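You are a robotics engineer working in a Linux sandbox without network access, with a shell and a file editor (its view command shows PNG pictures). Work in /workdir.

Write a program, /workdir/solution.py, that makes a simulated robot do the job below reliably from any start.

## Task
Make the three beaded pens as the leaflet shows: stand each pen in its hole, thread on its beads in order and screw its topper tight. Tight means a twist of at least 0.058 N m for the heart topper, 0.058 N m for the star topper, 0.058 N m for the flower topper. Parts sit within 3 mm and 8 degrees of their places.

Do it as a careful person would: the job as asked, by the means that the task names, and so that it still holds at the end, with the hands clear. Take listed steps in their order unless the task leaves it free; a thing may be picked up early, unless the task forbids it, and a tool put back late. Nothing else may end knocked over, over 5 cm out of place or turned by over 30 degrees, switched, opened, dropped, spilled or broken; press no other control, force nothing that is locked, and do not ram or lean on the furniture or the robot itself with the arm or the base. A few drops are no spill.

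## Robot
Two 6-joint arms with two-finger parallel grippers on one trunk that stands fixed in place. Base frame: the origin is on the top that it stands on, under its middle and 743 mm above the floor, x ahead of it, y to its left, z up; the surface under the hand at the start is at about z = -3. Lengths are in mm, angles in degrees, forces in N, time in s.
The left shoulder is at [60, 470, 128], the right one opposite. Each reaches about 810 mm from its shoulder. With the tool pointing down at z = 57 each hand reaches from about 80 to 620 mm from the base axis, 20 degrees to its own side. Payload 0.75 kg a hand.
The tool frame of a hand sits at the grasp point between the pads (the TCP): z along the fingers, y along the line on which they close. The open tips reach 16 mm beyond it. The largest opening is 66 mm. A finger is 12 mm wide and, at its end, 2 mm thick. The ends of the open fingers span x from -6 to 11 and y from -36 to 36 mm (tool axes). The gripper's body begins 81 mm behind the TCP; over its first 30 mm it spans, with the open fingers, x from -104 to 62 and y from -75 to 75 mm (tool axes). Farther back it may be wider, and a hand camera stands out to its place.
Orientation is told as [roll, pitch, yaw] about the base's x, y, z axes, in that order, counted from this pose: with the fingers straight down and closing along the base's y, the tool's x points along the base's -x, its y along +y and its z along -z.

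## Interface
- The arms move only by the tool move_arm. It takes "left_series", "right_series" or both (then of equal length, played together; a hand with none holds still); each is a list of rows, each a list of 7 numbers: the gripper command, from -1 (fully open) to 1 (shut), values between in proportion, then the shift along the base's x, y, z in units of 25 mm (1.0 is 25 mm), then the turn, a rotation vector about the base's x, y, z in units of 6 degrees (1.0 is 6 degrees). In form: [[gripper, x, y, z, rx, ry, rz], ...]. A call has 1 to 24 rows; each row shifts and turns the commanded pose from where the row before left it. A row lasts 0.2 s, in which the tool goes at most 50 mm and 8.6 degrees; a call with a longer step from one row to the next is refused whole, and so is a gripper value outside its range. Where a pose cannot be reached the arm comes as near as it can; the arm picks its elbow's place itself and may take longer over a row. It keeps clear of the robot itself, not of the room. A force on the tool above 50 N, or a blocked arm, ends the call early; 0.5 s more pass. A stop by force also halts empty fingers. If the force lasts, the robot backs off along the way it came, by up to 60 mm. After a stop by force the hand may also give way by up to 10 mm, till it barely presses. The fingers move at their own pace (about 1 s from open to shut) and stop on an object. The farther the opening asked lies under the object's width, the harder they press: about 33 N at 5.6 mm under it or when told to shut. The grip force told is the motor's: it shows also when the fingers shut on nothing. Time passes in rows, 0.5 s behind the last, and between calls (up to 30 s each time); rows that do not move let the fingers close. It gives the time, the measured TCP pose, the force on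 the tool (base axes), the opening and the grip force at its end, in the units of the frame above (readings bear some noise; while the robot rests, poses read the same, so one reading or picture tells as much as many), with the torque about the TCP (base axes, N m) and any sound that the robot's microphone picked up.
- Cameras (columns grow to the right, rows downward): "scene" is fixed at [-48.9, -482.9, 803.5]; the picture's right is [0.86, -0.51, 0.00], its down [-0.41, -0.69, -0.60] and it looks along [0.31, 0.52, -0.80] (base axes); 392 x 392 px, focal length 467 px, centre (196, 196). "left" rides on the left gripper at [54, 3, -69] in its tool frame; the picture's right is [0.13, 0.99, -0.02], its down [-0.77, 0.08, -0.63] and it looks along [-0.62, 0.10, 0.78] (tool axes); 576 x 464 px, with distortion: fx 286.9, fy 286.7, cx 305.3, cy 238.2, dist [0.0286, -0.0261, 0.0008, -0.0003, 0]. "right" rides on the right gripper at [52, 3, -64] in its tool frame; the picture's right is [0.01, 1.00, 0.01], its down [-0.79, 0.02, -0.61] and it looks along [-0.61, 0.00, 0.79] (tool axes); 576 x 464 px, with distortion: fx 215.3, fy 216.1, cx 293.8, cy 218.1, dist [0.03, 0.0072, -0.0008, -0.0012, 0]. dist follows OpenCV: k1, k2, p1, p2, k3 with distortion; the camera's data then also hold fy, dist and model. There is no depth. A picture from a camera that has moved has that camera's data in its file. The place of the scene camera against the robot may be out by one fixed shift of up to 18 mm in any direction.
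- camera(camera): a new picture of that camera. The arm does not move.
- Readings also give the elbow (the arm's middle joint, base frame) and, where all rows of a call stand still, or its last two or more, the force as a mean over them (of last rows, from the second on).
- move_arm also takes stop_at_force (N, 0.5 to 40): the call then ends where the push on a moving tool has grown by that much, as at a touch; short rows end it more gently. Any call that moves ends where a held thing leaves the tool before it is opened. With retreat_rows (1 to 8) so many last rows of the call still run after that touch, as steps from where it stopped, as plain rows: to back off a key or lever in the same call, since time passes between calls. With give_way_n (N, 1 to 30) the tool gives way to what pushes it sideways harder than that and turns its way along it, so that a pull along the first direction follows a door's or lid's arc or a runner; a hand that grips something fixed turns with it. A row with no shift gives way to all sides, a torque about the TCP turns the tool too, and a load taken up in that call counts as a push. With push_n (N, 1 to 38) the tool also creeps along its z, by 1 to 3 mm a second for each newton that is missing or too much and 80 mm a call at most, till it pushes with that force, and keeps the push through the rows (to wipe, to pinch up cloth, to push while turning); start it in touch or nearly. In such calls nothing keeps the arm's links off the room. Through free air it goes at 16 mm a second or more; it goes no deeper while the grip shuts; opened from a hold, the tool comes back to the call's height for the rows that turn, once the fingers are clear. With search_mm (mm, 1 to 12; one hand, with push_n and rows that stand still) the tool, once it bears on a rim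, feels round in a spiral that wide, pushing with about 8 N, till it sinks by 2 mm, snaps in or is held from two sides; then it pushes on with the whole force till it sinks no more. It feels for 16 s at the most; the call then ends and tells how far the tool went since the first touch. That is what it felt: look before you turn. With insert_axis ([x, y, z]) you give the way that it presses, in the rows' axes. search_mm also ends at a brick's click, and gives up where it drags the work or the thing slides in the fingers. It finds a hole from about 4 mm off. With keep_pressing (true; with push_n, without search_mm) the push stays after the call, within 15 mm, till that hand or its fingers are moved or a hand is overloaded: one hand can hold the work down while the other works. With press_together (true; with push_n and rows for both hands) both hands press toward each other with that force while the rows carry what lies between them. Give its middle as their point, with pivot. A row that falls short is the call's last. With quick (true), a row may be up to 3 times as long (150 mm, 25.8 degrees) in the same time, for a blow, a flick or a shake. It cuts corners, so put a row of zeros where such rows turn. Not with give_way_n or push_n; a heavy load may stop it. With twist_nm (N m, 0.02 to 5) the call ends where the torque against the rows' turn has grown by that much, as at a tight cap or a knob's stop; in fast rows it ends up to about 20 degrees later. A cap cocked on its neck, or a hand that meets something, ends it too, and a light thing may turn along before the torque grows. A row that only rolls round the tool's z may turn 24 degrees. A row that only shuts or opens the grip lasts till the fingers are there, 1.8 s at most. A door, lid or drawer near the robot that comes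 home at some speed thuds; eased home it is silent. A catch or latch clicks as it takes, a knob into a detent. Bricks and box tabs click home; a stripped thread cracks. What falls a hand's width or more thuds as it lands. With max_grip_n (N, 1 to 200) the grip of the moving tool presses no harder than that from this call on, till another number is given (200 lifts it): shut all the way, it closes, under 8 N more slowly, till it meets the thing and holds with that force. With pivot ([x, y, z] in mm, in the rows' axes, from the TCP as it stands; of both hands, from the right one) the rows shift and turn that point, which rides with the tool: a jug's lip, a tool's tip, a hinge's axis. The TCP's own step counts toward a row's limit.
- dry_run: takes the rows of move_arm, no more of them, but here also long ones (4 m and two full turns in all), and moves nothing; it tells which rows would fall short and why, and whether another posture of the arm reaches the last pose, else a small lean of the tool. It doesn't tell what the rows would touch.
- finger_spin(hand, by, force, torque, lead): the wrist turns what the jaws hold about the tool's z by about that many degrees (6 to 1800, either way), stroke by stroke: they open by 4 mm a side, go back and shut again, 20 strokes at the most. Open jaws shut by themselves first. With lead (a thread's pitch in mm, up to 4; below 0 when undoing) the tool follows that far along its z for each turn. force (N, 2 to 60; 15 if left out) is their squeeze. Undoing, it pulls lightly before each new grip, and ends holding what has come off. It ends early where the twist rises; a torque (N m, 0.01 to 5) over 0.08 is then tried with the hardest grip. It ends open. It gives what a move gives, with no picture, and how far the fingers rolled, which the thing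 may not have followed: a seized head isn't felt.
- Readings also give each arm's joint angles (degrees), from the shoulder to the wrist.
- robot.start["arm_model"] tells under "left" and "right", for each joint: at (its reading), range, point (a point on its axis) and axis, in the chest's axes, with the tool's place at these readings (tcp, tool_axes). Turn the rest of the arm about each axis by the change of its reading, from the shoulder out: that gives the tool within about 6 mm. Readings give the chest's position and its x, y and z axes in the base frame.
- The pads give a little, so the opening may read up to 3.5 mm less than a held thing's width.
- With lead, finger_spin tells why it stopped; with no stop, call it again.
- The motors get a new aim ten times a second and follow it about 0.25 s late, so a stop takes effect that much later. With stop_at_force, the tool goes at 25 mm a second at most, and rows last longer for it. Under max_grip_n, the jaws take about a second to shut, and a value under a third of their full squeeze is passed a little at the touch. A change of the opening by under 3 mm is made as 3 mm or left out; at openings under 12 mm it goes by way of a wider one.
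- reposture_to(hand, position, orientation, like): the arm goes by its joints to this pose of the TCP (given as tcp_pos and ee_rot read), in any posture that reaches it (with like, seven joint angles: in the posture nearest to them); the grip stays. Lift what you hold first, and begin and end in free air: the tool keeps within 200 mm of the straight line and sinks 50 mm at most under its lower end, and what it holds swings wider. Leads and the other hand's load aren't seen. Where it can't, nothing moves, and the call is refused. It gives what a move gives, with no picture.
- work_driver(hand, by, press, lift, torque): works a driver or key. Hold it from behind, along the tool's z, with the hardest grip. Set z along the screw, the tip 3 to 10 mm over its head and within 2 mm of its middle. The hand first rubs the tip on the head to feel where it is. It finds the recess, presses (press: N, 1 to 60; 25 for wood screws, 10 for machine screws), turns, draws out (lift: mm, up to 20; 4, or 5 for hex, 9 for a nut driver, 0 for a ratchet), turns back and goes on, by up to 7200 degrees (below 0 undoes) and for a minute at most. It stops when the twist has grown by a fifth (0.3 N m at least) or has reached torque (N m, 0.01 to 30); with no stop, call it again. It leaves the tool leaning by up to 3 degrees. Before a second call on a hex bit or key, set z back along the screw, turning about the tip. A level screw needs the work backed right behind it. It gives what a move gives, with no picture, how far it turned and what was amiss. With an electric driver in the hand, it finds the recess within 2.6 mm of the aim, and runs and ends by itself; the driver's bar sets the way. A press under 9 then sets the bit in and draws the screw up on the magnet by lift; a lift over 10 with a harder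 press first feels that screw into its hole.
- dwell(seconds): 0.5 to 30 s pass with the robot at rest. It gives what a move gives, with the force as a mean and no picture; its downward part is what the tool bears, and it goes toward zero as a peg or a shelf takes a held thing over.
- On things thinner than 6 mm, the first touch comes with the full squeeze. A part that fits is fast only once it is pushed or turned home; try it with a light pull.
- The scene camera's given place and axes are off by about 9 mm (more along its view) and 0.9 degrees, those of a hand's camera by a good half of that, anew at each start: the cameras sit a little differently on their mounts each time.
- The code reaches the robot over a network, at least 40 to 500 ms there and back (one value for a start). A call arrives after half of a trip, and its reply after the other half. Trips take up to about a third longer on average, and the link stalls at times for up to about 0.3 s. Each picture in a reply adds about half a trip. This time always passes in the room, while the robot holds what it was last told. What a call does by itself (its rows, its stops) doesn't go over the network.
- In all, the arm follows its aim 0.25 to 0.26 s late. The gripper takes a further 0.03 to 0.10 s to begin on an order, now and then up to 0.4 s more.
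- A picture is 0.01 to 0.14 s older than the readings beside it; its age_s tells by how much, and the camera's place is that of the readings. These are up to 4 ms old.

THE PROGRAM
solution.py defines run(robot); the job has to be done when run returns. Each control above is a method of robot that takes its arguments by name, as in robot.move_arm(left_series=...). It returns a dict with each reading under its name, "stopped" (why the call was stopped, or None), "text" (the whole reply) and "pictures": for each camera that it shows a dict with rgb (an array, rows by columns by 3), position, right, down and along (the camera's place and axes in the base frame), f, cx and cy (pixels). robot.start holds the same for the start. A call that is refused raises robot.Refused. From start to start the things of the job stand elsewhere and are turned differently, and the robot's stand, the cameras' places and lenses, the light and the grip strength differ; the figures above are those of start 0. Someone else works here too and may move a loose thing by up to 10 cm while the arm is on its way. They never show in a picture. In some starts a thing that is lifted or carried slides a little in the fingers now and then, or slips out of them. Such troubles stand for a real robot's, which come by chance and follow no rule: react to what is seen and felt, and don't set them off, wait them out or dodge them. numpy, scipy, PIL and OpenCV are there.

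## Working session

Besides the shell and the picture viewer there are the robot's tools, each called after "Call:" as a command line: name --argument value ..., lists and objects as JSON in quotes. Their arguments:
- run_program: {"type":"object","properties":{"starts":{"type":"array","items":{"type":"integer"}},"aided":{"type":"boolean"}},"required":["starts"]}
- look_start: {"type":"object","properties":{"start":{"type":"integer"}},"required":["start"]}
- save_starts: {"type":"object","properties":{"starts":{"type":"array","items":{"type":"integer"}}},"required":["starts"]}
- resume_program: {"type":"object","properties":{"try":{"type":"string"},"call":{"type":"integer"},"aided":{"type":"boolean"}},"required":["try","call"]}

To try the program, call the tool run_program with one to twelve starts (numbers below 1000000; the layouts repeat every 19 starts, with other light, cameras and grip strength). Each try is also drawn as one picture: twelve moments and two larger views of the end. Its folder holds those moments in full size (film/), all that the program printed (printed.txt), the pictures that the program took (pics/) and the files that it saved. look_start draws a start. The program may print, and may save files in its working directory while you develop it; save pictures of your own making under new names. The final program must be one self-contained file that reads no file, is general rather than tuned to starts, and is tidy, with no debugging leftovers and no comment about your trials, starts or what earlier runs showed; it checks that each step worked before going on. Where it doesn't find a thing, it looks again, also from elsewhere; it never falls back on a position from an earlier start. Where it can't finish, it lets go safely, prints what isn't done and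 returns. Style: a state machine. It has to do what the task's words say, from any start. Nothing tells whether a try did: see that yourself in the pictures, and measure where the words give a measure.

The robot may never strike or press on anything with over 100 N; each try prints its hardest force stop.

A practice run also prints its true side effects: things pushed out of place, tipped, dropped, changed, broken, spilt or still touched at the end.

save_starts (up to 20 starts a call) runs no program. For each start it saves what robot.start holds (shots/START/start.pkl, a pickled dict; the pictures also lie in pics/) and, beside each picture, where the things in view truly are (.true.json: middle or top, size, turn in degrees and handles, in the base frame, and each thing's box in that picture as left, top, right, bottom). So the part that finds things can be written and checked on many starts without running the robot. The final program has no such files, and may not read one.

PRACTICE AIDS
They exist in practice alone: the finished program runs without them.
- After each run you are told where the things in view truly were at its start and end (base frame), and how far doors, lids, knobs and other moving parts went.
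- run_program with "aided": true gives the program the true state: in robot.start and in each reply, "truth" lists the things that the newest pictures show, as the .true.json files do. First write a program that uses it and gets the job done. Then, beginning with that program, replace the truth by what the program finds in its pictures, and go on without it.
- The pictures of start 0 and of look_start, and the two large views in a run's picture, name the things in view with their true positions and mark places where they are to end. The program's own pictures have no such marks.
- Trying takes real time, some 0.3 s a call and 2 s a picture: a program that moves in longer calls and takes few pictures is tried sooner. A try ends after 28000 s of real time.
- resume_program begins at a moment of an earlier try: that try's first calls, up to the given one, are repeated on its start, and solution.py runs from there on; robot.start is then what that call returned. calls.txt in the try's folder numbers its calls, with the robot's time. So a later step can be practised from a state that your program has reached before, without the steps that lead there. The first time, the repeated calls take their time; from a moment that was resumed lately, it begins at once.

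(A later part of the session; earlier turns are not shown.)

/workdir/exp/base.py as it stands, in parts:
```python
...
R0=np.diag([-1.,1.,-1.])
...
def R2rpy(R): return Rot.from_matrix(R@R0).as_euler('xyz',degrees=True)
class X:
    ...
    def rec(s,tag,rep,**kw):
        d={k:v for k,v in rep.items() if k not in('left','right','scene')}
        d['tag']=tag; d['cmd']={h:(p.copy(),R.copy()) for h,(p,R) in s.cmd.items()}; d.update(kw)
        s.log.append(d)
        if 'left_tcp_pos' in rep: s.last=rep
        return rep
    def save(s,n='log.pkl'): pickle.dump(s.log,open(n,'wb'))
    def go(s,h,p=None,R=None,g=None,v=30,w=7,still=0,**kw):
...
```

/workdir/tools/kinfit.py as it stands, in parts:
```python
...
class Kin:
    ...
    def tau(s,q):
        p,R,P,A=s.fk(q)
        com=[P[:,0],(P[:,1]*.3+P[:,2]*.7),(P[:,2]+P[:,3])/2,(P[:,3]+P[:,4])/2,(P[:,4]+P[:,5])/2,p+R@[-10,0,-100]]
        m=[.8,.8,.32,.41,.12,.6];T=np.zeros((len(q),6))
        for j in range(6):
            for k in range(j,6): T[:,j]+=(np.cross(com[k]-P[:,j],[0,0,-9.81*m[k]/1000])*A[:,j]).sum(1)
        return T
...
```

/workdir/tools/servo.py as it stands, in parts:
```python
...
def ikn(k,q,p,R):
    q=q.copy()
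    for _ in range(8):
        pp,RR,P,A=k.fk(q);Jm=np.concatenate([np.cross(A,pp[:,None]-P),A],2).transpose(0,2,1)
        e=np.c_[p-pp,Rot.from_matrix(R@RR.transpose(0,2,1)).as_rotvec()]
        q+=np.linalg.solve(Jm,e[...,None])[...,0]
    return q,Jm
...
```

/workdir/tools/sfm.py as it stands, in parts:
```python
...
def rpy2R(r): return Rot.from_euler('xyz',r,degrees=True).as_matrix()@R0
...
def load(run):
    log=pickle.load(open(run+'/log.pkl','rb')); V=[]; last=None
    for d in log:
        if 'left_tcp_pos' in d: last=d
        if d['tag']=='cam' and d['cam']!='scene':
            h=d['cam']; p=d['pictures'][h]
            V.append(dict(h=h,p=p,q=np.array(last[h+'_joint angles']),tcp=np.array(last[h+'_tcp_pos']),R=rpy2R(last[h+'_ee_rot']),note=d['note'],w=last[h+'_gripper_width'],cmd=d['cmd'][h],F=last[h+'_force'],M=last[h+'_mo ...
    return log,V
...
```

```bash
cd /workdir/tools && cat > /tmp/a.py <<'EOF'
import sys; sys.path.insert(0,'/workdir/tools')
from servo import *
np.set_printoptions(suppress=True,linewidth=200,precision=1,formatter={'float':lambda x:'%5.1f'%x})
log=pickle.load(open('../runs/005_start0/log.pkl','rb'));st=log[0]
h='left'
k=Kin(st['arm_model'][h],np.array(st['chest position']))
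L=[d for d in log if d['tag']=='move' and d['hand']==h]
q=np.radians([d[h+'_joint angles'] for d in L])[:,J]
p=np.array([d[h+'_tcp_pos'] for d in L]);R=np.array([rpy2R(d[h+'_ee_rot']) for d in L])
q,Jm=ikn(k,q,p,R)
qc,_=ikn(k,q,np.array([d['cmd'][h][0] for d in L]),np.array([d['cmd'][h][1] for d in L]))
W=np.array([np.r_[np.array(d[h+'_force'])/1000,d[h+'_moment']] for d in L])
tf=np.einsum('nij,ni->nj',Jm,W)
for i,d in enumerate(L[:30]):
    print(p[i]-d['cmd'][h][0],np.degrees(Rot.from_matrix(d['cmd'][h][1].T@R[i]).as_rotvec()),np.degrees(q[i]-qc[i]),tf[i],''.join('+' if a>0 else '-' for a in q[i]-q[i-1]))
print(set(l.split(':')[0] for d in L for l in d['text'].split('\n')))
EOF
python3 /tmp/a.py
```

```text
[  2.4  -0.1   6.6] [  0.4   0.1  -0.2] [ -0.6   0.7  -1.7   0.4   1.0  -0.3] [  0.2  -0.1  -3.6   0.2  -2.2   0.1] ++---+
[ -2.8   4.5   7.9] [  0.8  -0.0  -0.3] [ -0.8  -1.5   0.2   0.5   1.2  -0.2] [  0.1   0.3   4.0  -0.3   2.0   0.1] ++++--
[ -3.2   4.0   7.9] [  1.0  -0.0  -0.2] [ -0.8  -1.5   0.2   0.6   1.2  -0.3] [  0.5   0.2   3.8  -0.0   1.6   0.1] +-++--
[ -3.2   4.0   7.9] [  1.0  -0.0  -0.2] [ -0.8  -1.5   0.2   0.6   1.2  -0.3] [ -0.3   0.5   2.6  -0.4   1.4  -0.0] ------
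[ -2.6   3.8   8.2] [  1.0  -0.0  -0.2] [ -0.8  -1.4   0.1   0.6   1.2  -0.3] [  0.2   0.2   4.0  -0.2   1.6  -0.0] -+--+-
[ -2.5   3.7   8.3] [  1.0  -0.0  -0.2] [ -0.8  -1.4   0.0   0.6   1.3  -0.3] [ -0.1   0.4   4.4  -0.4   1.7  -0.0] ++-+++
[ -1.4   1.8  -2.5] [ -0.7   1.1   0.3] [ -0.3   0.4   0.1   0.4   0.8  -0.6] [ -0.2   2.3   2.1  -0.1   0.2  -0.0] +----+
[ -1.7   2.2   6.4] [  0.9  -0.2  -0.4] [ -0.8  -0.4  -0.7   1.0   1.1  -0.0] [  0.3   1.1   4.8  -0.3   2.4   0.1] -+-++-
[ -1.1   4.4   4.5] [  0.8  -0.0  -0.6] [ -0.5  -0.9   0.4   0.9   0.6   0.0] [ -0.1   1.5   4.8  -0.5   3.2   0.0] ++-+--
[  0.4   1.4  -0.4] [  2.2   0.2  -0.4] [ -0.8   1.0  -1.5   0.7   3.0  -0.5] [ -1.0  -0.5  -3.9   0.3  -2.1  -0.1] --++--
[  0.0   1.3   5.8] [  1.1   0.0  -0.1] [ -1.6  -0.2  -1.1   2.3   1.3  -2.6] [ -0.3  -0.4  -4.0  -0.2  -2.7   0.0] +-+-++
[ -1.4   2.9   5.7] [  1.6  -0.2  -0.2] [ -0.6   0.2  -1.4   1.6   1.7   0.4] [ -0.3   1.9   5.4  -0.0   3.7   0.0] ++-++-
[ -1.7   2.6   4.3] [  1.6   0.5  -0.3] [ -1.0  -0.0  -0.8   1.3   2.2  -1.0] [ -0.0  -0.3  -4.5   0.5  -2.5   0.0] --++--
[ -7.4   5.9   2.2] [  0.9   0.6   0.1] [ -0.3  -1.4   1.3   0.9   1.2  -1.0] [  1.6   0.7   4.7  -0.5   3.0  -0.1] -+-+-+
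[ -1.7   4.3   2.5] [  2.7  -1.0  -0.5] [ -1.4   1.0  -1.4   0.7   3.6  -1.0] [ -0.7  -0.1  -4.6   0.7  -2.7   0.1] --+-+-
[ -3.6   5.4   2.8] [  1.9  -0.3   0.1] [ -0.8  -0.7   0.7   1.6   1.0  -0.8] [  0.3   0.6   2.9   0.1   2.3  -0.0] ++--++
[ -1.8   4.1   5.3] [  0.6  -0.4   0.6] [  0.4  -1.2   0.7  -0.1  -0.1  -0.6] [ -1.5   0.6   4.1   0.6   2.7  -0.1] +-+-++
[ -3.2   5.1   4.7] [  1.3  -0.2  -0.4] [ -1.5  -0.3  -0.4   0.6   2.6  -0.6] [  1.6   0.9   4.5  -0.9   1.9  -0.0] --++--
[ -3.8   5.2   4.8] [  1.0  -0.2  -0.3] [ -1.2  -1.2   0.4   1.4   1.0  -1.1] [  0.2   1.0   4.6  -0.5   2.5  -0.0] ++---+
[ -0.5   2.0   4.1] [  0.1  -0.7  -0.4] [  0.2  -0.5  -0.1  -0.6   0.2   0.5] [  0.9   2.6   6.3  -0.4   4.5  -0.0] ++--++
[ -0.9   1.0  -4.9] [  0.9   1.3  -0.6] [ -0.5   0.6   0.1   1.1   0.6  -0.2] [ -0.7  -0.5  -5.2  -0.1  -3.4   0.0] +-+---
[ -4.0   4.5   2.6] [  1.9  -0.1  -0.3] [ -0.5  -0.4   0.1   1.6   1.4  -0.1] [  0.4   2.8   6.5   0.1   4.6  -0.0] -+--+-
[ -5.1   3.8   4.5] [  0.1  -0.6   0.6] [  1.5  -1.0   0.3  -0.5   1.2   0.6] [  0.8  -0.1  -4.3  -0.7  -3.0  -0.0] +-+--+
[ -6.0   5.3   6.0] [  1.7  -0.4  -0.1] [ -1.4  -0.7  -0.5   1.4   2.6  -1.2] [  0.7   0.8   4.2  -0.0   1.8   0.0] ---++-
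[ -1.7   4.5   9.8] [  0.7  -1.0   0.1] [  0.1  -1.9   0.1  -0.8   0.4   1.1] [  0.0  -1.7  -1.3   0.2   0.3  -0.1] ++-+-+
[ -5.2   4.1   6.2] [  0.9  -0.2  -0.6] [ -0.4  -1.5   1.0   0.8   0.2   0.7] [  1.7   1.0   4.6  -0.5   2.6   0.0] -+--+-
[ -5.3   3.7   9.8] [  0.9  -0.6  -0.1] [  4.0  -2.3  -0.9  -2.0   3.3   3.8] [  0.2  -0.9  -4.3  -0.6  -2.5   0.0] +-+--+
[ -7.2   7.1   3.5] [  0.9  -0.0  -0.2] [ -0.0  -2.2   2.1   1.2  -0.4  -0.7] [  0.2   1.3   5.3   0.1   2.6  -0.0] -+-+--
[ -2.7   2.7   2.2] [  2.2   0.2  -0.4] [ -0.9   0.4  -0.9   0.9   2.9  -0.7] [ -0.5  -0.1  -4.5   0.5  -3.0  -0.1] --+++-
[ -4.9   8.1   4.6] [  1.6   0.2   0.1] [ -0.9  -1.7   1.0   2.3   1.6  -2.3] [ -0.2   0.9   4.7  -0.6   2.6   0.0] ++---+
{'right_elbow', "left joints allow a turn about the tool's z of", 'chest axes', 'left_joint angles', 'right_moment', 'left_ee_rot', 't', 'right_mean force', 'left_tcp_pos', 'right_ee_rot', 'left_elbow', 'left_mean force', 'right_force', 'left_force', 'right_tcp_pos', 'chest position', 'left_gripper_width', 'right_joint angles', 'right_gripper_width', 'left_grip_force', 'left_moment', 'right_grip_force'}
```

```bash
cd /workdir && cat > exp/kin.py <<'EOF'
def rx(a): c,s=np.cos(a),np.sin(a); return np.array([[1,0,0],[0,c,-s],[0,s,c]])
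def ry(a): c,s=np.cos(a),np.sin(a); return np.array([[c,0,s],[0,1,0],[-s,0,c]])
def rz(a): c,s=np.cos(a),np.sin(a); return np.array([[c,-s,0],[s,c,0],[0,0,1]])
RT=np.array([[0,0,1],[0,1,0],[-1,0,0.]])
J6=[0,1,3,4,5,6]
class K6:
    def __init__(s,h):
        s.S=np.array([60,470 if h=='left' else -470,128.]); s.L1=np.hypot(300,59.55); s.b=np.arctan2(59.55,300); s.L2=300.; s.L3=199.8
        s.sg=np.array([-1,1,1,-1,1,-1]) if h=='left' else np.ones(6)
    def fk(s,q):
        q=q*s.sg; A=rz(q[0]); e=s.S+A@ry(q[1]+s.b)@[0,0,s.L1]; F=A@ry(q[1]+q[2]-np.pi/2); w=e+F[:,0]*s.L2
        R=F@rx(q[3])@ry(q[4])@rx(q[5])@RT
        return w+R[:,2]*s.L3,R
    def ik(s,p,R):
        w=p-R[:,2]*s.L3-s.S; a=np.arctan2(w[1],w[0]); r=np.hypot(w[0],w[1]); d=np.hypot(r,w[2])
        u=np.arctan2(r,w[2])-np.arccos((s.L1**2+d*d-s.L2**2)/(2*s.L1*d)); bend=np.arccos((d*d-s.L1**2-s.L2**2)/(2*s.L1*s.L2))
        q1=u-s.b;q2=bend+s.b;M=(rz(a)@ry(q1+q2-np.pi/2)).T@R@RT.T
        return np.array([a,q1,q2,np.arctan2(M[1,0],-M[2,0]),np.arccos(M[0,0]),np.arctan2(M[0,1],M[0,2])])*s.sg
def follow(x,h,k,qs,tag=None,**kw):
    rows=[];p0,Rc=x.cmd[h]
    for q in qs:
        p,R=k.fk(q); rows.append([float(x.g[h])]+list(map(float,(p-p0)/25))+list(map(float,np.degrees(Rot.from_matrix(R@Rc.T).as_rotvec())/6)));p0,Rc=p,R
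    x.cmd[h]=(p0,Rc)
    r=x.rec('move',x.r.move_arm(**{h+'_series':rows},**kw),hand=h,qs=np.array(qs),note=tag)
    if r['stopped']: print('STOP',r['stopped'])
    return r
EOF
cat > exp/e3.py <<'EOF'
def lookR(az,tilt,roll=0):
    return Rot.from_euler('z',az,degrees=True).as_matrix()@Rot.from_euler('y',-tilt,degrees=True).as_matrix()@R0@Rot.from_euler('z',roll,degrees=True).as_matrix()
def run(robot):
    import os
    print(os.getcwd(),os.path.exists('/workdir/exp/base.py'))
    x=X(robot); rng=np.random.default_rng(1)
    x.go('left',[250,400,280],R0)
    h='right';k=K6(h)
    for p,R in (([300,-40,175],lookR(0,0)),([310,70,175],lookR(60,35)),([200,-200,70],lookR(0,0)),([400,-150,80],lookR(100,20))):
        p=np.array(p,float);q=k.ik(p,R)
        r=x.rec('rep',robot.reposture_to(hand=h,position=list(p),orientation=list(map(float,R2rpy(R))),like=list(map(float,np.insert(np.degrees(q),2,0)))));x.cmd[h]=(p,R)
        print(r['t'],r[h+'_tcp_pos'],r[h+'_joint angles'],np.degrees(q).round(1))
        for rep in range(4):
            s=rng.choice([-1,1],6)
            for sg in (1,-1):
                follow(x,h,k,[q-np.radians(a)*s*sg for a in (1.2,2.4,2.4,1.2,0)],'fast')
                follow(x,h,k,[q-np.radians(a)*s*sg for a in (1.2,2.4,2.4,1.2,.8,.5,.3,.2,.1,0)],'slow')
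                follow(x,h,k,[q]*3,'still')
                follow(x,h,k,[q-np.radians(a)*s*sg*(-1)**i for i,a in enumerate(np.linspace(1.5,0,16))],'dither')
        for sg in (1,-1):
            for i in range(12):
                q=q+sg*np.radians(0.15); follow(x,h,k,[q],'step')
    x.save()
EOF
cat exp/base.py exp/kin.py exp/e3.py > solution.py
```

```text
(no output)
```

Call:
run_program --starts '[0]'

```text
start 0: the program crashed; ended at 107 s after 63 calls; force stops 0; side effects: none; picture: runs/006_start0/film.png
truly, at the start (base frame, mm): pink pen middle [311.0, 182.0, 25.0], turned -92.0 degrees; white bead middle [230.0, -261.0, 20.0], turned -2.0 degrees; red bead middle [354.0, -315.0, 20.0], turned 25.0 degrees; pink bead middle [169.0, -64.0, 7.0], turned -93.0 degrees; purple pen middle [309.0, 126.0, 25.0], turned -92.0 degrees; blue bead middle [153.0, -289.0, 7.0], turned -149.0 degrees; white bead middle [441.0, 24.0, 20.0], turned 5.0 degrees; purple bead middle [198.0, -118.0, 7.0], turned 102.0 degrees; teal pen middle [313.0, 238.0, 25.0], turned -92.0 degrees; yellow bead middle [401.0, -120.0, 20.0], turned 160.0 degrees; teal bead middle [275.0, -204.0, 20.0], turned -23.0 degrees; white bead middle [272.0, -64.0, 20.0], turned -142.0 degrees; heart topper middle [165.0, -197.0, 4.0], turned 141.0 degrees; star topper middle [161.0, 51.0, 4.0], turned -112.0 degrees; flower topper middle [144.0, -48.0, 4.0], turned 99.0 degrees; pen stand middle [331.0, -37.0, 32.0], turned -92.0 degrees
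truly, at the end (base frame, mm): pink pen middle [311.0, 182.0, 25.0], turned -92.0 degrees; red bead middle [354.0, -315.0, 20.0], turned 25.0 degrees; pink bead middle [169.0, -64.0, 7.0], turned -93.0 degrees; purple pen middle [309.0, 126.0, 25.0], turned -92.0 degrees; blue bead middle [153.0, -289.0, 7.0], turned -149.0 degrees; white bead middle [441.0, 24.0, 20.0], turned 5.0 degrees; purple bead middle [198.0, -118.0, 7.0], turned 102.0 degrees; teal pen middle [313.0, 238.0, 25.0], turned -92.0 degrees; yellow bead middle [401.0, -120.0, 20.0], turned 160.0 degrees; heart topper middle [165.0, -197.0, 4.0], turned 141.0 degrees; star topper middle [161.0, 51.0, 4.0], turned -112.0 degrees; flower topper middle [144.0, -48.0, 4.0], turned 99.0 degrees; pen stand middle [331.0, -37.0, 32.0], turned -92.0 degrees; pen kit board middle [331.0, -37.0, 10.0], turned -92.0 degrees; leaflet middle [600.0, 49.0, 129.0], turned -89.0 degrees; teal t-shirt middle [429.0, 469.0, 33.0], its own corners (two of the hem, then the upper outer ends) [[349.0, 477.0, -1.0], [425.0, 492.0, -1.0], [442.0, 371.0, -2.0], [371.0, 545.0, 0.0]], the middle of its top edge [519.0, 413.0, -1.0], 17% lying open
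/workdir/runs/006_start0 True
4.5 [299.9, -44.6, 168.7] [60.6, 28.0, 0.0, 61.3, 0.1, 92.1, 60.3] [60.8 27.8 60.4  0.  91.8 60.8]
101.0 [311.3, 69.9, 145.9] [66.3, 28.3, 0.0, 71.0, -5.0, 49.2, 8.9] [66.4 25.5 71.1 -4.9 48.7  8.5]
Traceback (most recent call last):
  File "solution.py", line 78, in run
    follow(x,h,k,[q-np.radians(a)*s*sg*(-1)**i for i,a in enumerate(np.linspace(1.5,0,16))],'dither')
    ~~~~~~^^^^^^^^^^^^^^^^^^^^^^^^^^^^^^^^^^^^^^^^^^^^^^^^^^^^^^^^^^^^^^^^^^^^^^^^^^^^^^^^^^^^^^^^^^^
  File "solution.py", line 57, in follow
    r=x.rec('move',x.r.move_arm(**{h+'_series':rows},**kw),hand=h,qs=np.array(qs),note=tag)
                   ~~~~~~~~~~~~^^^^^^^^^^^^^^^^^^^^^^^^^^^
Refused: row 2 steps farther than a row can; nothing moved
```

```bash
cd /workdir && python3 - <<'EOF'
s=open('exp/e3.py').read()
s=s.replace("def run(robot):\n    import os\n    print(os.getcwd(),os.path.exists('/workdir/exp/base.py'))\n    x=X(robot);","def run(robot):\n    x=X(robot)\n    try: main(robot,x)\n    finally: x.save()\ndef main(robot,x):\n   ").replace("np.linspace(1.5,0,16)","np.linspace(1.2,0,16)")
open('exp/e3.py','w').write(s)
EOF
cat exp/base.py exp/kin.py exp/e3.py > solution.py; tail -8 runs/006_start0/calls.txt | cut -c1-200
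```

```text
55 96.9 s move_arm
56 97.7 s move_arm
57 98.5 s move_arm
58 99.3 s move_arm
59 101.0 s reposture_to
60 102.7 s move_arm
61 105.3 s move_arm
62 106.5 s move_arm
```

Call:
run_program --starts '[0]' --aided true

```text
start 0: the program crashed; ended at 107 s after 63 calls; force stops 0; side effects: none; picture: runs/007_start0/film.png
truly, at the start (base frame, mm): pink pen middle [311.0, 182.0, 25.0], turned -92.0 degrees; white bead middle [230.0, -261.0, 20.0], turned -2.0 degrees; red bead middle [354.0, -315.0, 20.0], turned 25.0 degrees; pink bead middle [169.0, -64.0, 7.0], turned -93.0 degrees; purple pen middle [309.0, 126.0, 25.0], turned -92.0 degrees; blue bead middle [153.0, -289.0, 7.0], turned -149.0 degrees; white bead middle [441.0, 24.0, 20.0], turned 5.0 degrees; purple bead middle [198.0, -118.0, 7.0], turned 102.0 degrees; teal pen middle [313.0, 238.0, 25.0], turned -92.0 degrees; yellow bead middle [401.0, -120.0, 20.0], turned 160.0 degrees; teal bead middle [275.0, -204.0, 20.0], turned -23.0 degrees; white bead middle [272.0, -64.0, 20.0], turned -142.0 degrees; heart topper middle [165.0, -197.0, 4.0], turned 141.0 degrees; star topper middle [161.0, 51.0, 4.0], turned -112.0 degrees; flower topper middle [144.0, -48.0, 4.0], turned 99.0 degrees; pen stand middle [331.0, -37.0, 32.0], turned -92.0 degrees
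truly, at the end (base frame, mm): pink pen middle [311.0, 182.0, 25.0], turned -92.0 degrees; red bead middle [354.0, -315.0, 20.0], turned 25.0 degrees; pink bead middle [169.0, -64.0, 7.0], turned -93.0 degrees; purple pen middle [309.0, 126.0, 25.0], turned -92.0 degrees; blue bead middle [153.0, -289.0, 7.0], turned -149.0 degrees; white bead middle [441.0, 24.0, 20.0], turned 5.0 degrees; purple bead middle [198.0, -118.0, 7.0], turned 102.0 degrees; teal pen middle [313.0, 238.0, 25.0], turned -92.0 degrees; yellow bead middle [401.0, -120.0, 20.0], turned 160.0 degrees; heart topper middle [165.0, -197.0, 4.0], turned 141.0 degrees; star topper middle [161.0, 51.0, 4.0], turned -112.0 degrees; flower topper middle [144.0, -48.0, 4.0], turned 99.0 degrees; pen stand middle [331.0, -37.0, 32.0], turned -92.0 degrees; pen kit board middle [331.0, -37.0, 10.0], turned -92.0 degrees; leaflet middle [600.0, 49.0, 129.0], turned -89.0 degrees; teal t-shirt middle [429.0, 469.0, 33.0], its own corners (two of the hem, then the upper outer ends) [[349.0, 477.0, -1.0], [425.0, 492.0, -1.0], [442.0, 371.0, -2.0], [371.0, 545.0, 0.0]], the middle of its top edge [519.0, 413.0, -1.0], 17% lying open
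4.5 [299.9, -44.6, 168.7] [60.6, 28.0, 0.0, 61.3, 0.1, 92.1, 60.3] [60.8 27.8 60.4  0.  91.8 60.8]
101.3 [311.0, 69.7, 146.3] [66.2, 28.3, 0.0, 71.0, -4.6, 49.2, 8.6] [66.4 25.5 71.1 -4.9 48.7  8.5]
Traceback (most recent call last):
  File "solution.py", line 64, in run
    try: main(robot,x)
         ~~~~^^^^^^^^^
  File "solution.py", line 80, in main
    follow(x,h,k,[q-np.radians(a)*s*sg*(-1)**i for i,a in enumerate(np.linspace(1.2,0,16))],'dither')
    ~~~~~~^^^^^^^^^^^^^^^^^^^^^^^^^^^^^^^^^^^^^^^^^^^^^^^^^^^^^^^^^^^^^^^^^^^^^^^^^^^^^^^^^^^^^^^^^^^
  File "solution.py", line 57, in follow
    r=x.rec('move',x.r.move_arm(**{h+'_series':rows},**kw),hand=h,qs=np.array(qs),note=tag)
                   ~~~~~~~~~~~~^^^^^^^^^^^^^^^^^^^^^^^^^^^
Refused: row 2 steps farther than a row can; nothing moved
```

```bash
cd /workdir && cat > /tmp/a.py <<'EOF'
exec(open('/workdir/exp/base.py').read());exec(open('/workdir/exp/kin.py').read())
import glob
np.set_printoptions(suppress=True,linewidth=200,formatter={'float':lambda x:'%5.2f'%x})
log=pickle.load(open(sorted(glob.glob('runs/*/log.pkl'))[-1],'rb'));h='right';k=K6(h)
n=0
for d in log[2:]:
    if d['tag']=='rep': print('REP',d['t'],d['stopped']);n=0;continue
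    q=k.ik(np.array(d[h+'_tcp_pos']),rpy2R(d[h+'_ee_rot']));qs=d['qs'];n+=1
    if n<=8 or d['note']=='dither' and n<20:
        print('%6s'%d['note'],np.degrees(q-qs[-1]),''.join('+' if a>0 else '-' for a in qs[-1]-qs[-2]),np.array(d[h+'_tcp_pos'])-d['cmd'][h][0])
EOF
python3 /tmp/a.py
```

```text
REP 4.5 None
  fast [ 0.18  0.36 -0.34 -0.24  0.42  0.07] -+++-- [-0.60  0.30 -1.30]
  slow [ 0.16  0.39  0.01 -0.34  0.21  0.15] -+++-- [-0.40 -0.30 -3.40]
 still [ 0.14  0.39  0.00 -0.34  0.21  0.13] ------ [-0.20 -0.40 -3.40]
dither [-0.05  0.90  0.06  0.09  0.12  0.05] -+++-- [ 0.10  0.00 -8.00]
  fast [-0.26  2.66  0.47  0.20 -0.03 -0.30] +---++ [ 1.40 -0.70 -25.30]
  slow [-0.11  2.66  0.26  0.15  0.26 -0.35] +---++ [ 0.30 -0.40 -24.20]
 still [-0.12  2.67  0.24  0.15  0.27 -0.36] ------ [ 0.40 -0.40 -24.20]
dither [-0.07  2.29  0.28  0.15  0.26  0.10] +---++ [-0.10 -0.40 -21.10]
dither [ 0.06  0.70  0.40  0.13  0.11  0.05] ++--+- [-1.40 -0.60 -8.10]
dither [-0.03  2.12  0.57  0.11 -0.22 -0.06] --++-+ [ 0.00  0.20 -21.20]
REP 101.3 None
  fast [-0.12  2.67  0.87 -0.26  0.42  0.20] +--+-- [ 0.60 -3.60 -34.50]
  slow [-0.05  2.70  0.69 -0.41  0.38  0.43] +--+-- [ 0.60 -2.70 -33.50]
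 still [-0.02  2.66  0.73 -0.44  0.28  0.48] ------ [ 0.50 -2.50 -33.20]
```

```bash
cd /workdir && cat > exp/e3.py <<'EOF'
def lookR(az,tilt,roll=0):
    return Rot.from_euler('z',az,degrees=True).as_matrix()@Rot.from_euler('y',-tilt,degrees=True).as_matrix()@R0@Rot.from_euler('z',roll,degrees=True).as_matrix()
def run(robot):
    x=X(robot)
    try: main(robot,x)
    finally: x.save()
def main(robot,x):
    rng=np.random.default_rng(1)
    x.go('left',[250,400,280],R0)
    for h,m in (('right',1),('left',-1)):
      k=K6(h)
      for n,(p,az,tilt) in enumerate((([300,-40,175],0,0),([310,70,175],60,35),([200,-200,110],0,0),([380,-150,130],100,20),([120,-300,110],30,-20),([200,-100,130],0,-30),([250,-100,200],0,60))):
        p=np.array(p,float)*[1,m,1];R=lookR(az*m,tilt);q=k.ik(p,R)
        r=x.rec('rep',robot.reposture_to(hand=h,position=list(p),orientation=list(map(float,R2rpy(R))),like=list(map(float,np.insert(np.degrees(q),2,0)))),hand=h);x.cmd[h]=(p,R)
        B=np.radians([1,4,2.5,1.2,1.5,1.2])
        for rep in range(2):
            s=rng.choice([-1,1],6)
            for sg in (1,-1):
                for _ in range(2):
                    follow(x,h,k,[q-a*B*s*sg for a in (.33,.66,1,1,.66,.33,0)],'fast')
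                    follow(x,h,k,[q-a*B*s*sg for a in (.33,.66,1,1,.66,.4,.3,.2,.15,.1,.05,0)],'slow')
        if n<2:
          for sg in (1,-1):
            q=q+sg*B/2; follow(x,h,k,[q],'pre');q=q+sg*B/2; follow(x,h,k,[q],'pre')
            for i in range(10):
                q=q+sg*np.radians(0.1); follow(x,h,k,[q],'step')
      x.go(h,[250,-m*400,280],R0)
EOF
cat exp/base.py exp/kin.py exp/e3.py > solution.py
```

```text
(no output)
```

Call:
run_program --starts '[0,3]' --aided true

```text
start 0: the program ran to its end; ended at 686 s after 337 calls; force stops 0; side effects: none; picture: runs/008_start0/film.png
truly, at the start (base frame, mm): pink pen middle [311.0, 182.0, 25.0], turned -92.0 degrees; white bead middle [230.0, -261.0, 20.0], turned -2.0 degrees; red bead middle [354.0, -315.0, 20.0], turned 25.0 degrees; pink bead middle [169.0, -64.0, 7.0], turned -93.0 degrees; purple pen middle [309.0, 126.0, 25.0], turned -92.0 degrees; blue bead middle [153.0, -289.0, 7.0], turned -149.0 degrees; white bead middle [441.0, 24.0, 20.0], turned 5.0 degrees; purple bead middle [198.0, -118.0, 7.0], turned 102.0 degrees; teal pen middle [313.0, 238.0, 25.0], turned -92.0 degrees; yellow bead middle [401.0, -120.0, 20.0], turned 160.0 degrees; teal bead middle [275.0, -204.0, 20.0], turned -23.0 degrees; white bead middle [272.0, -64.0, 20.0], turned -142.0 degrees; heart topper middle [165.0, -197.0, 4.0], turned 141.0 degrees; star topper middle [161.0, 51.0, 4.0], turned -112.0 degrees; flower topper middle [144.0, -48.0, 4.0], turned 99.0 degrees; pen stand middle [331.0, -37.0, 32.0], turned -92.0 degrees
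truly, at the end (base frame, mm): pink pen middle [311.0, 182.0, 25.0], turned -92.0 degrees; white bead middle [230.0, -261.0, 20.0], turned -2.0 degrees; red bead middle [354.0, -315.0, 20.0], turned 25.0 degrees; pink bead middle [169.0, -64.0, 7.0], turned -93.0 degrees; purple pen middle [309.0, 126.0, 25.0], turned -92.0 degrees; blue bead middle [153.0, -289.0, 7.0], turned -149.0 degrees; white bead middle [441.0, 24.0, 20.0], turned 5.0 degrees; purple bead middle [198.0, -118.0, 7.0], turned 102.0 degrees; teal pen middle [313.0, 238.0, 25.0], turned -92.0 degrees; yellow bead middle [401.0, -120.0, 20.0], turned 160.0 degrees; teal bead middle [275.0, -204.0, 20.0], turned -23.0 degrees; white bead middle [272.0, -64.0, 20.0], turned -142.0 degrees; heart topper middle [165.0, -197.0, 4.0], turned 141.0 degrees; star topper middle [161.0, 51.0, 4.0], turned -112.0 degrees; flower topper middle [144.0, -48.0, 4.0], turned 99.0 degrees; teal t-shirt middle [429.0, 469.0, 33.0], its own corners (two of the hem, then the upper outer ends) [[349.0, 477.0, -1.0], [425.0, 492.0, -1.0], [442.0, 371.0, -2.0], [371.0, 545.0, 0.0]], the middle of its top edge [519.0, 413.0, -1.0], 17% lying open

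start 3: the program ran to its end; ended at 781 s after 337 calls; force stops 0; side effects: none; picture: runs/008_start3/film.png
truly, at the start (base frame, mm): pink pen middle [269.0, 217.0, 22.0], turned -86.0 degrees; white bead middle [259.0, -255.0, 17.0], turned -111.0 degrees; red bead middle [441.0, -259.0, 17.0], turned -27.0 degrees; pink bead middle [301.0, -287.0, 17.0], turned -136.0 degrees; purple pen middle [273.0, 162.0, 22.0], turned -86.0 degrees; blue bead middle [177.0, -173.0, 4.0], turned 34.0 degrees; white bead middle [419.0, -172.0, 17.0], turned -22.0 degrees; purple bead middle [228.0, -31.0, 17.0], turned -77.0 degrees; teal pen middle [265.0, 272.0, 22.0], turned -86.0 degrees; yellow bead middle [442.0, -24.0, 4.0], turned 53.0 degrees; teal bead middle [186.0, -246.0, 4.0], turned -80.0 degrees; white bead middle [233.0, -108.0, 17.0], turned -60.0 degrees; heart topper middle [102.0, -80.0, 1.0], turned -143.0 degrees; star topper middle [226.0, 111.0, 14.0], turned -158.0 degrees; flower topper middle [187.0, -37.0, 1.0], turned 175.0 degrees; pen stand middle [313.0, 6.0, 29.0], turned -86.0 degrees
truly, at the end (base frame, mm): pink pen middle [269.0, 217.0, 22.0], turned -86.0 degrees; white bead middle [259.0, -255.0, 17.0], turned -111.0 degrees; red bead middle [441.0, -259.0, 17.0], turned -27.0 degrees; pink bead middle [301.0, -287.0, 17.0], turned -136.0 degrees; purple pen middle [273.0, 162.0, 22.0], turned -86.0 degrees; blue bead middle [177.0, -173.0, 4.0], turned 34.0 degrees; white bead middle [419.0, -172.0, 17.0], turned -22.0 degrees; purple bead middle [228.0, -31.0, 17.0], turned -77.0 degrees; teal pen middle [265.0, 272.0, 22.0], turned -86.0 degrees; yellow bead middle [442.0, -24.0, 4.0], turned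 53.0 degrees; teal bead middle [186.0, -246.0, 4.0], turned -80.0 degrees; white bead middle [233.0, -108.0, 17.0], turned -60.0 degrees; heart topper middle [102.0, -80.0, 1.0], turned -143.0 degrees; star topper middle [226.0, 111.0, 14.0], turned -158.0 degrees; flower topper middle [187.0, -37.0, 1.0], turned 175.0 degrees; teal t-shirt middle [354.0, 520.0, 30.0], its own corners (two of the hem, then the upper outer ends) [[274.0, 519.0, -3.0], [348.0, 543.0, -4.0], [378.0, 423.0, -4.0], [289.0, 589.0, -2.0]], the middle of its top edge [450.0, 474.0, -3.0], 17% lying open
```

```bash
cd /workdir && cat > tools/servo2.py <<'EOF'
import sys; sys.path.insert(0,'/workdir/tools')
from kinfit import Kin
exec(open('/workdir/exp/base.py').read());exec(open('/workdir/exp/kin.py').read())
np.set_printoptions(suppress=True,linewidth=200,formatter={'float':lambda x:'%6.3f'%x})
for run in sys.argv[1:]:
  log=pickle.load(open(run+'/log.pkl','rb'));st=log[0]
  for h in('right','left'):
    k=K6(h);kk=Kin(st['arm_model'][h],np.array(st['chest position']))
    print(run,h)
    for note in('fast','slow','step'):
        L=[d for d in log if d.get('note')==note and d['hand']==h]
        q=np.array([k.ik(np.array(d[h+'_tcp_pos']),rpy2R(d[h+'_ee_rot'])) for d in L]);e=np.degrees(q-[d['qs'][-1] for d in L])
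        P=np.array([d[h+'_tcp_pos'] for d in L])
        if note=='step':
            if h=='right' and run==sys.argv[1]: print(np.diff(np.degrees(q[:20]),axis=0).T.round(2))
            continue
        s=np.sign([d['qs'][-1]-d['qs'][-2] for d in L]);T=kk.tau(q)
        print(' ',note,'repeat',(e[::2]-e[1::2]).std(0)/2**.5,(P[::2]-P[1::2]).std(0)/2**.5)
        C=[]
        for j in range(6):
            A=np.c_[-s[:,j],-s[:,j]*abs(T[:,j]),T[:,j],np.ones(len(q))];c=np.linalg.solve(A.T@A+np.eye(4)*1e-2,A.T@e[:,j]);C.append(np.r_[c,(A@c-e[:,j]).std()])
        for n,r in zip(('f0','mu','c','k','res'),np.array(C).T):
            if note=='fast' or n in('f0','res'): print('     %4s'%n,r)
EOF
python3 tools/servo2.py runs/008_start0 runs/008_start3
```

```text
runs/008_start0 right
  fast repeat [ 0.100  0.155  0.232  0.112  0.184  0.128] [ 0.642  0.515  0.680]
       f0 [ 0.150  0.608  0.610  0.134  0.280  0.225]
       mu [ 0.000  0.086 -0.046  0.166 -0.099  0.114]
        c [ 0.000  0.164  0.369  0.673  0.158  0.159]
        k [ 0.032  0.192 -0.769 -0.031 -0.064  0.016]
      res [ 0.110  0.156  0.218  0.135  0.183  0.167]
  slow repeat [ 0.073  0.120  0.137  0.121  0.110  0.132] [ 0.377  0.508  0.447]
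       f0 [ 0.134  0.508  0.438  0.147  0.197  0.164]
      res [ 0.097  0.148  0.208  0.119  0.182  0.148]
[[ 0.180  0.000  0.080  0.170  0.050  0.060  0.080  0.180 -0.010 -0.760 -0.180 -0.170  0.010 -0.190 -0.010 -0.170  0.020 -0.090 -0.160]
 [-0.000  0.150  0.080  0.230  0.070 -0.000  0.170  0.060  0.030 -1.850  0.030  0.080 -0.020 -0.170 -0.090 -0.050 -0.010  0.030 -0.290]
 [ 0.060  0.070 -0.140  0.060 -0.110  0.050  0.280 -0.090  0.220 -2.190 -0.460 -0.220  0.050  0.080 -0.120 -0.140 -0.190 -0.340 -0.070]
 [ 0.030  0.440 -0.030  0.070  0.270  0.100  0.000 -0.010  0.370 -1.050 -0.050 -0.020 -0.490  0.000 -0.040  0.050 -0.520  0.000 -0.020]
 [-0.060  0.310  0.150  0.070  0.170 -0.000  0.220  0.110 -0.080 -1.120  0.070  0.140 -0.170 -0.580  0.080  0.020 -0.090  0.080 -0.450]
 [ 0.170  0.240  0.080  0.140  0.030  0.050  0.020  0.180  0.050 -0.710 -0.160 -0.170  0.030 -0.170 -0.010 -0.560  0.040 -0.080 -0.040]]
runs/008_start0 left
  fast repeat [ 0.097  0.142  0.203  0.118  0.174  0.178] [ 0.548  0.616  0.518]
       f0 [ 0.126  0.586 -0.150  0.143  0.242  0.187]
       mu [ 0.000  0.091  0.189  0.137 -0.046  0.077]
        c [ 0.000  0.189  0.130  0.498  0.414 -0.036]
        k [-0.023  0.035 -0.017  0.024 -0.030 -0.040]
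      res [ 0.096  0.141  0.225  0.130  0.176  0.189]
  slow repeat [ 0.054  0.108  0.161  0.101  0.170  0.123] [ 0.351  0.377  0.514]
       f0 [ 0.127  0.440  0.479  0.053  0.113  0.172]
      res [ 0.078  0.138  0.243  0.134  0.201  0.157]
runs/008_start3 right
  fast repeat [ 0.093  0.175  0.231  0.099  0.187  0.148] [ 0.655  0.507  0.485]
       f0 [ 0.180  0.659  0.556  0.163  0.271  0.211]
       mu [ 0.000  0.076 -0.014  0.018 -0.007 -0.131]
        c [ 0.000  0.170  0.381  0.655 -0.015  0.521]
        k [ 0.018  0.170 -0.813 -0.043 -0.052  0.001]
      res [ 0.107  0.190  0.258  0.116  0.199  0.189]
  slow repeat [ 0.101  0.120  0.101  0.097  0.113  0.137] [ 0.576  0.387  0.465]
       f0 [ 0.168  0.449  0.564  0.166  0.262  0.187]
      res [ 0.124  0.137  0.167  0.128  0.153  0.174]
runs/008_start3 left
  fast repeat [ 0.095  0.192  0.240  0.131  0.181  0.154] [ 0.667  0.602  0.646]
       f0 [ 0.184  0.561 -0.248  0.160  0.261  0.222]
       mu [ 0.000  0.092  0.225  0.257  0.043  0.052]
        c [ 0.000  0.168  0.189  0.633  0.293  0.235]
        k [-0.014  0.152 -0.217 -0.034 -0.023 -0.031]
      res [ 0.105  0.186  0.237  0.137  0.159  0.201]
  slow repeat [ 0.096  0.117  0.134  0.091  0.145  0.123] [ 0.455  0.375  0.583]
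       f0 [ 0.135  0.534  0.041  0.098  0.115  0.161]
      res [ 0.115  0.129  0.207  0.155  0.179  0.206]
```

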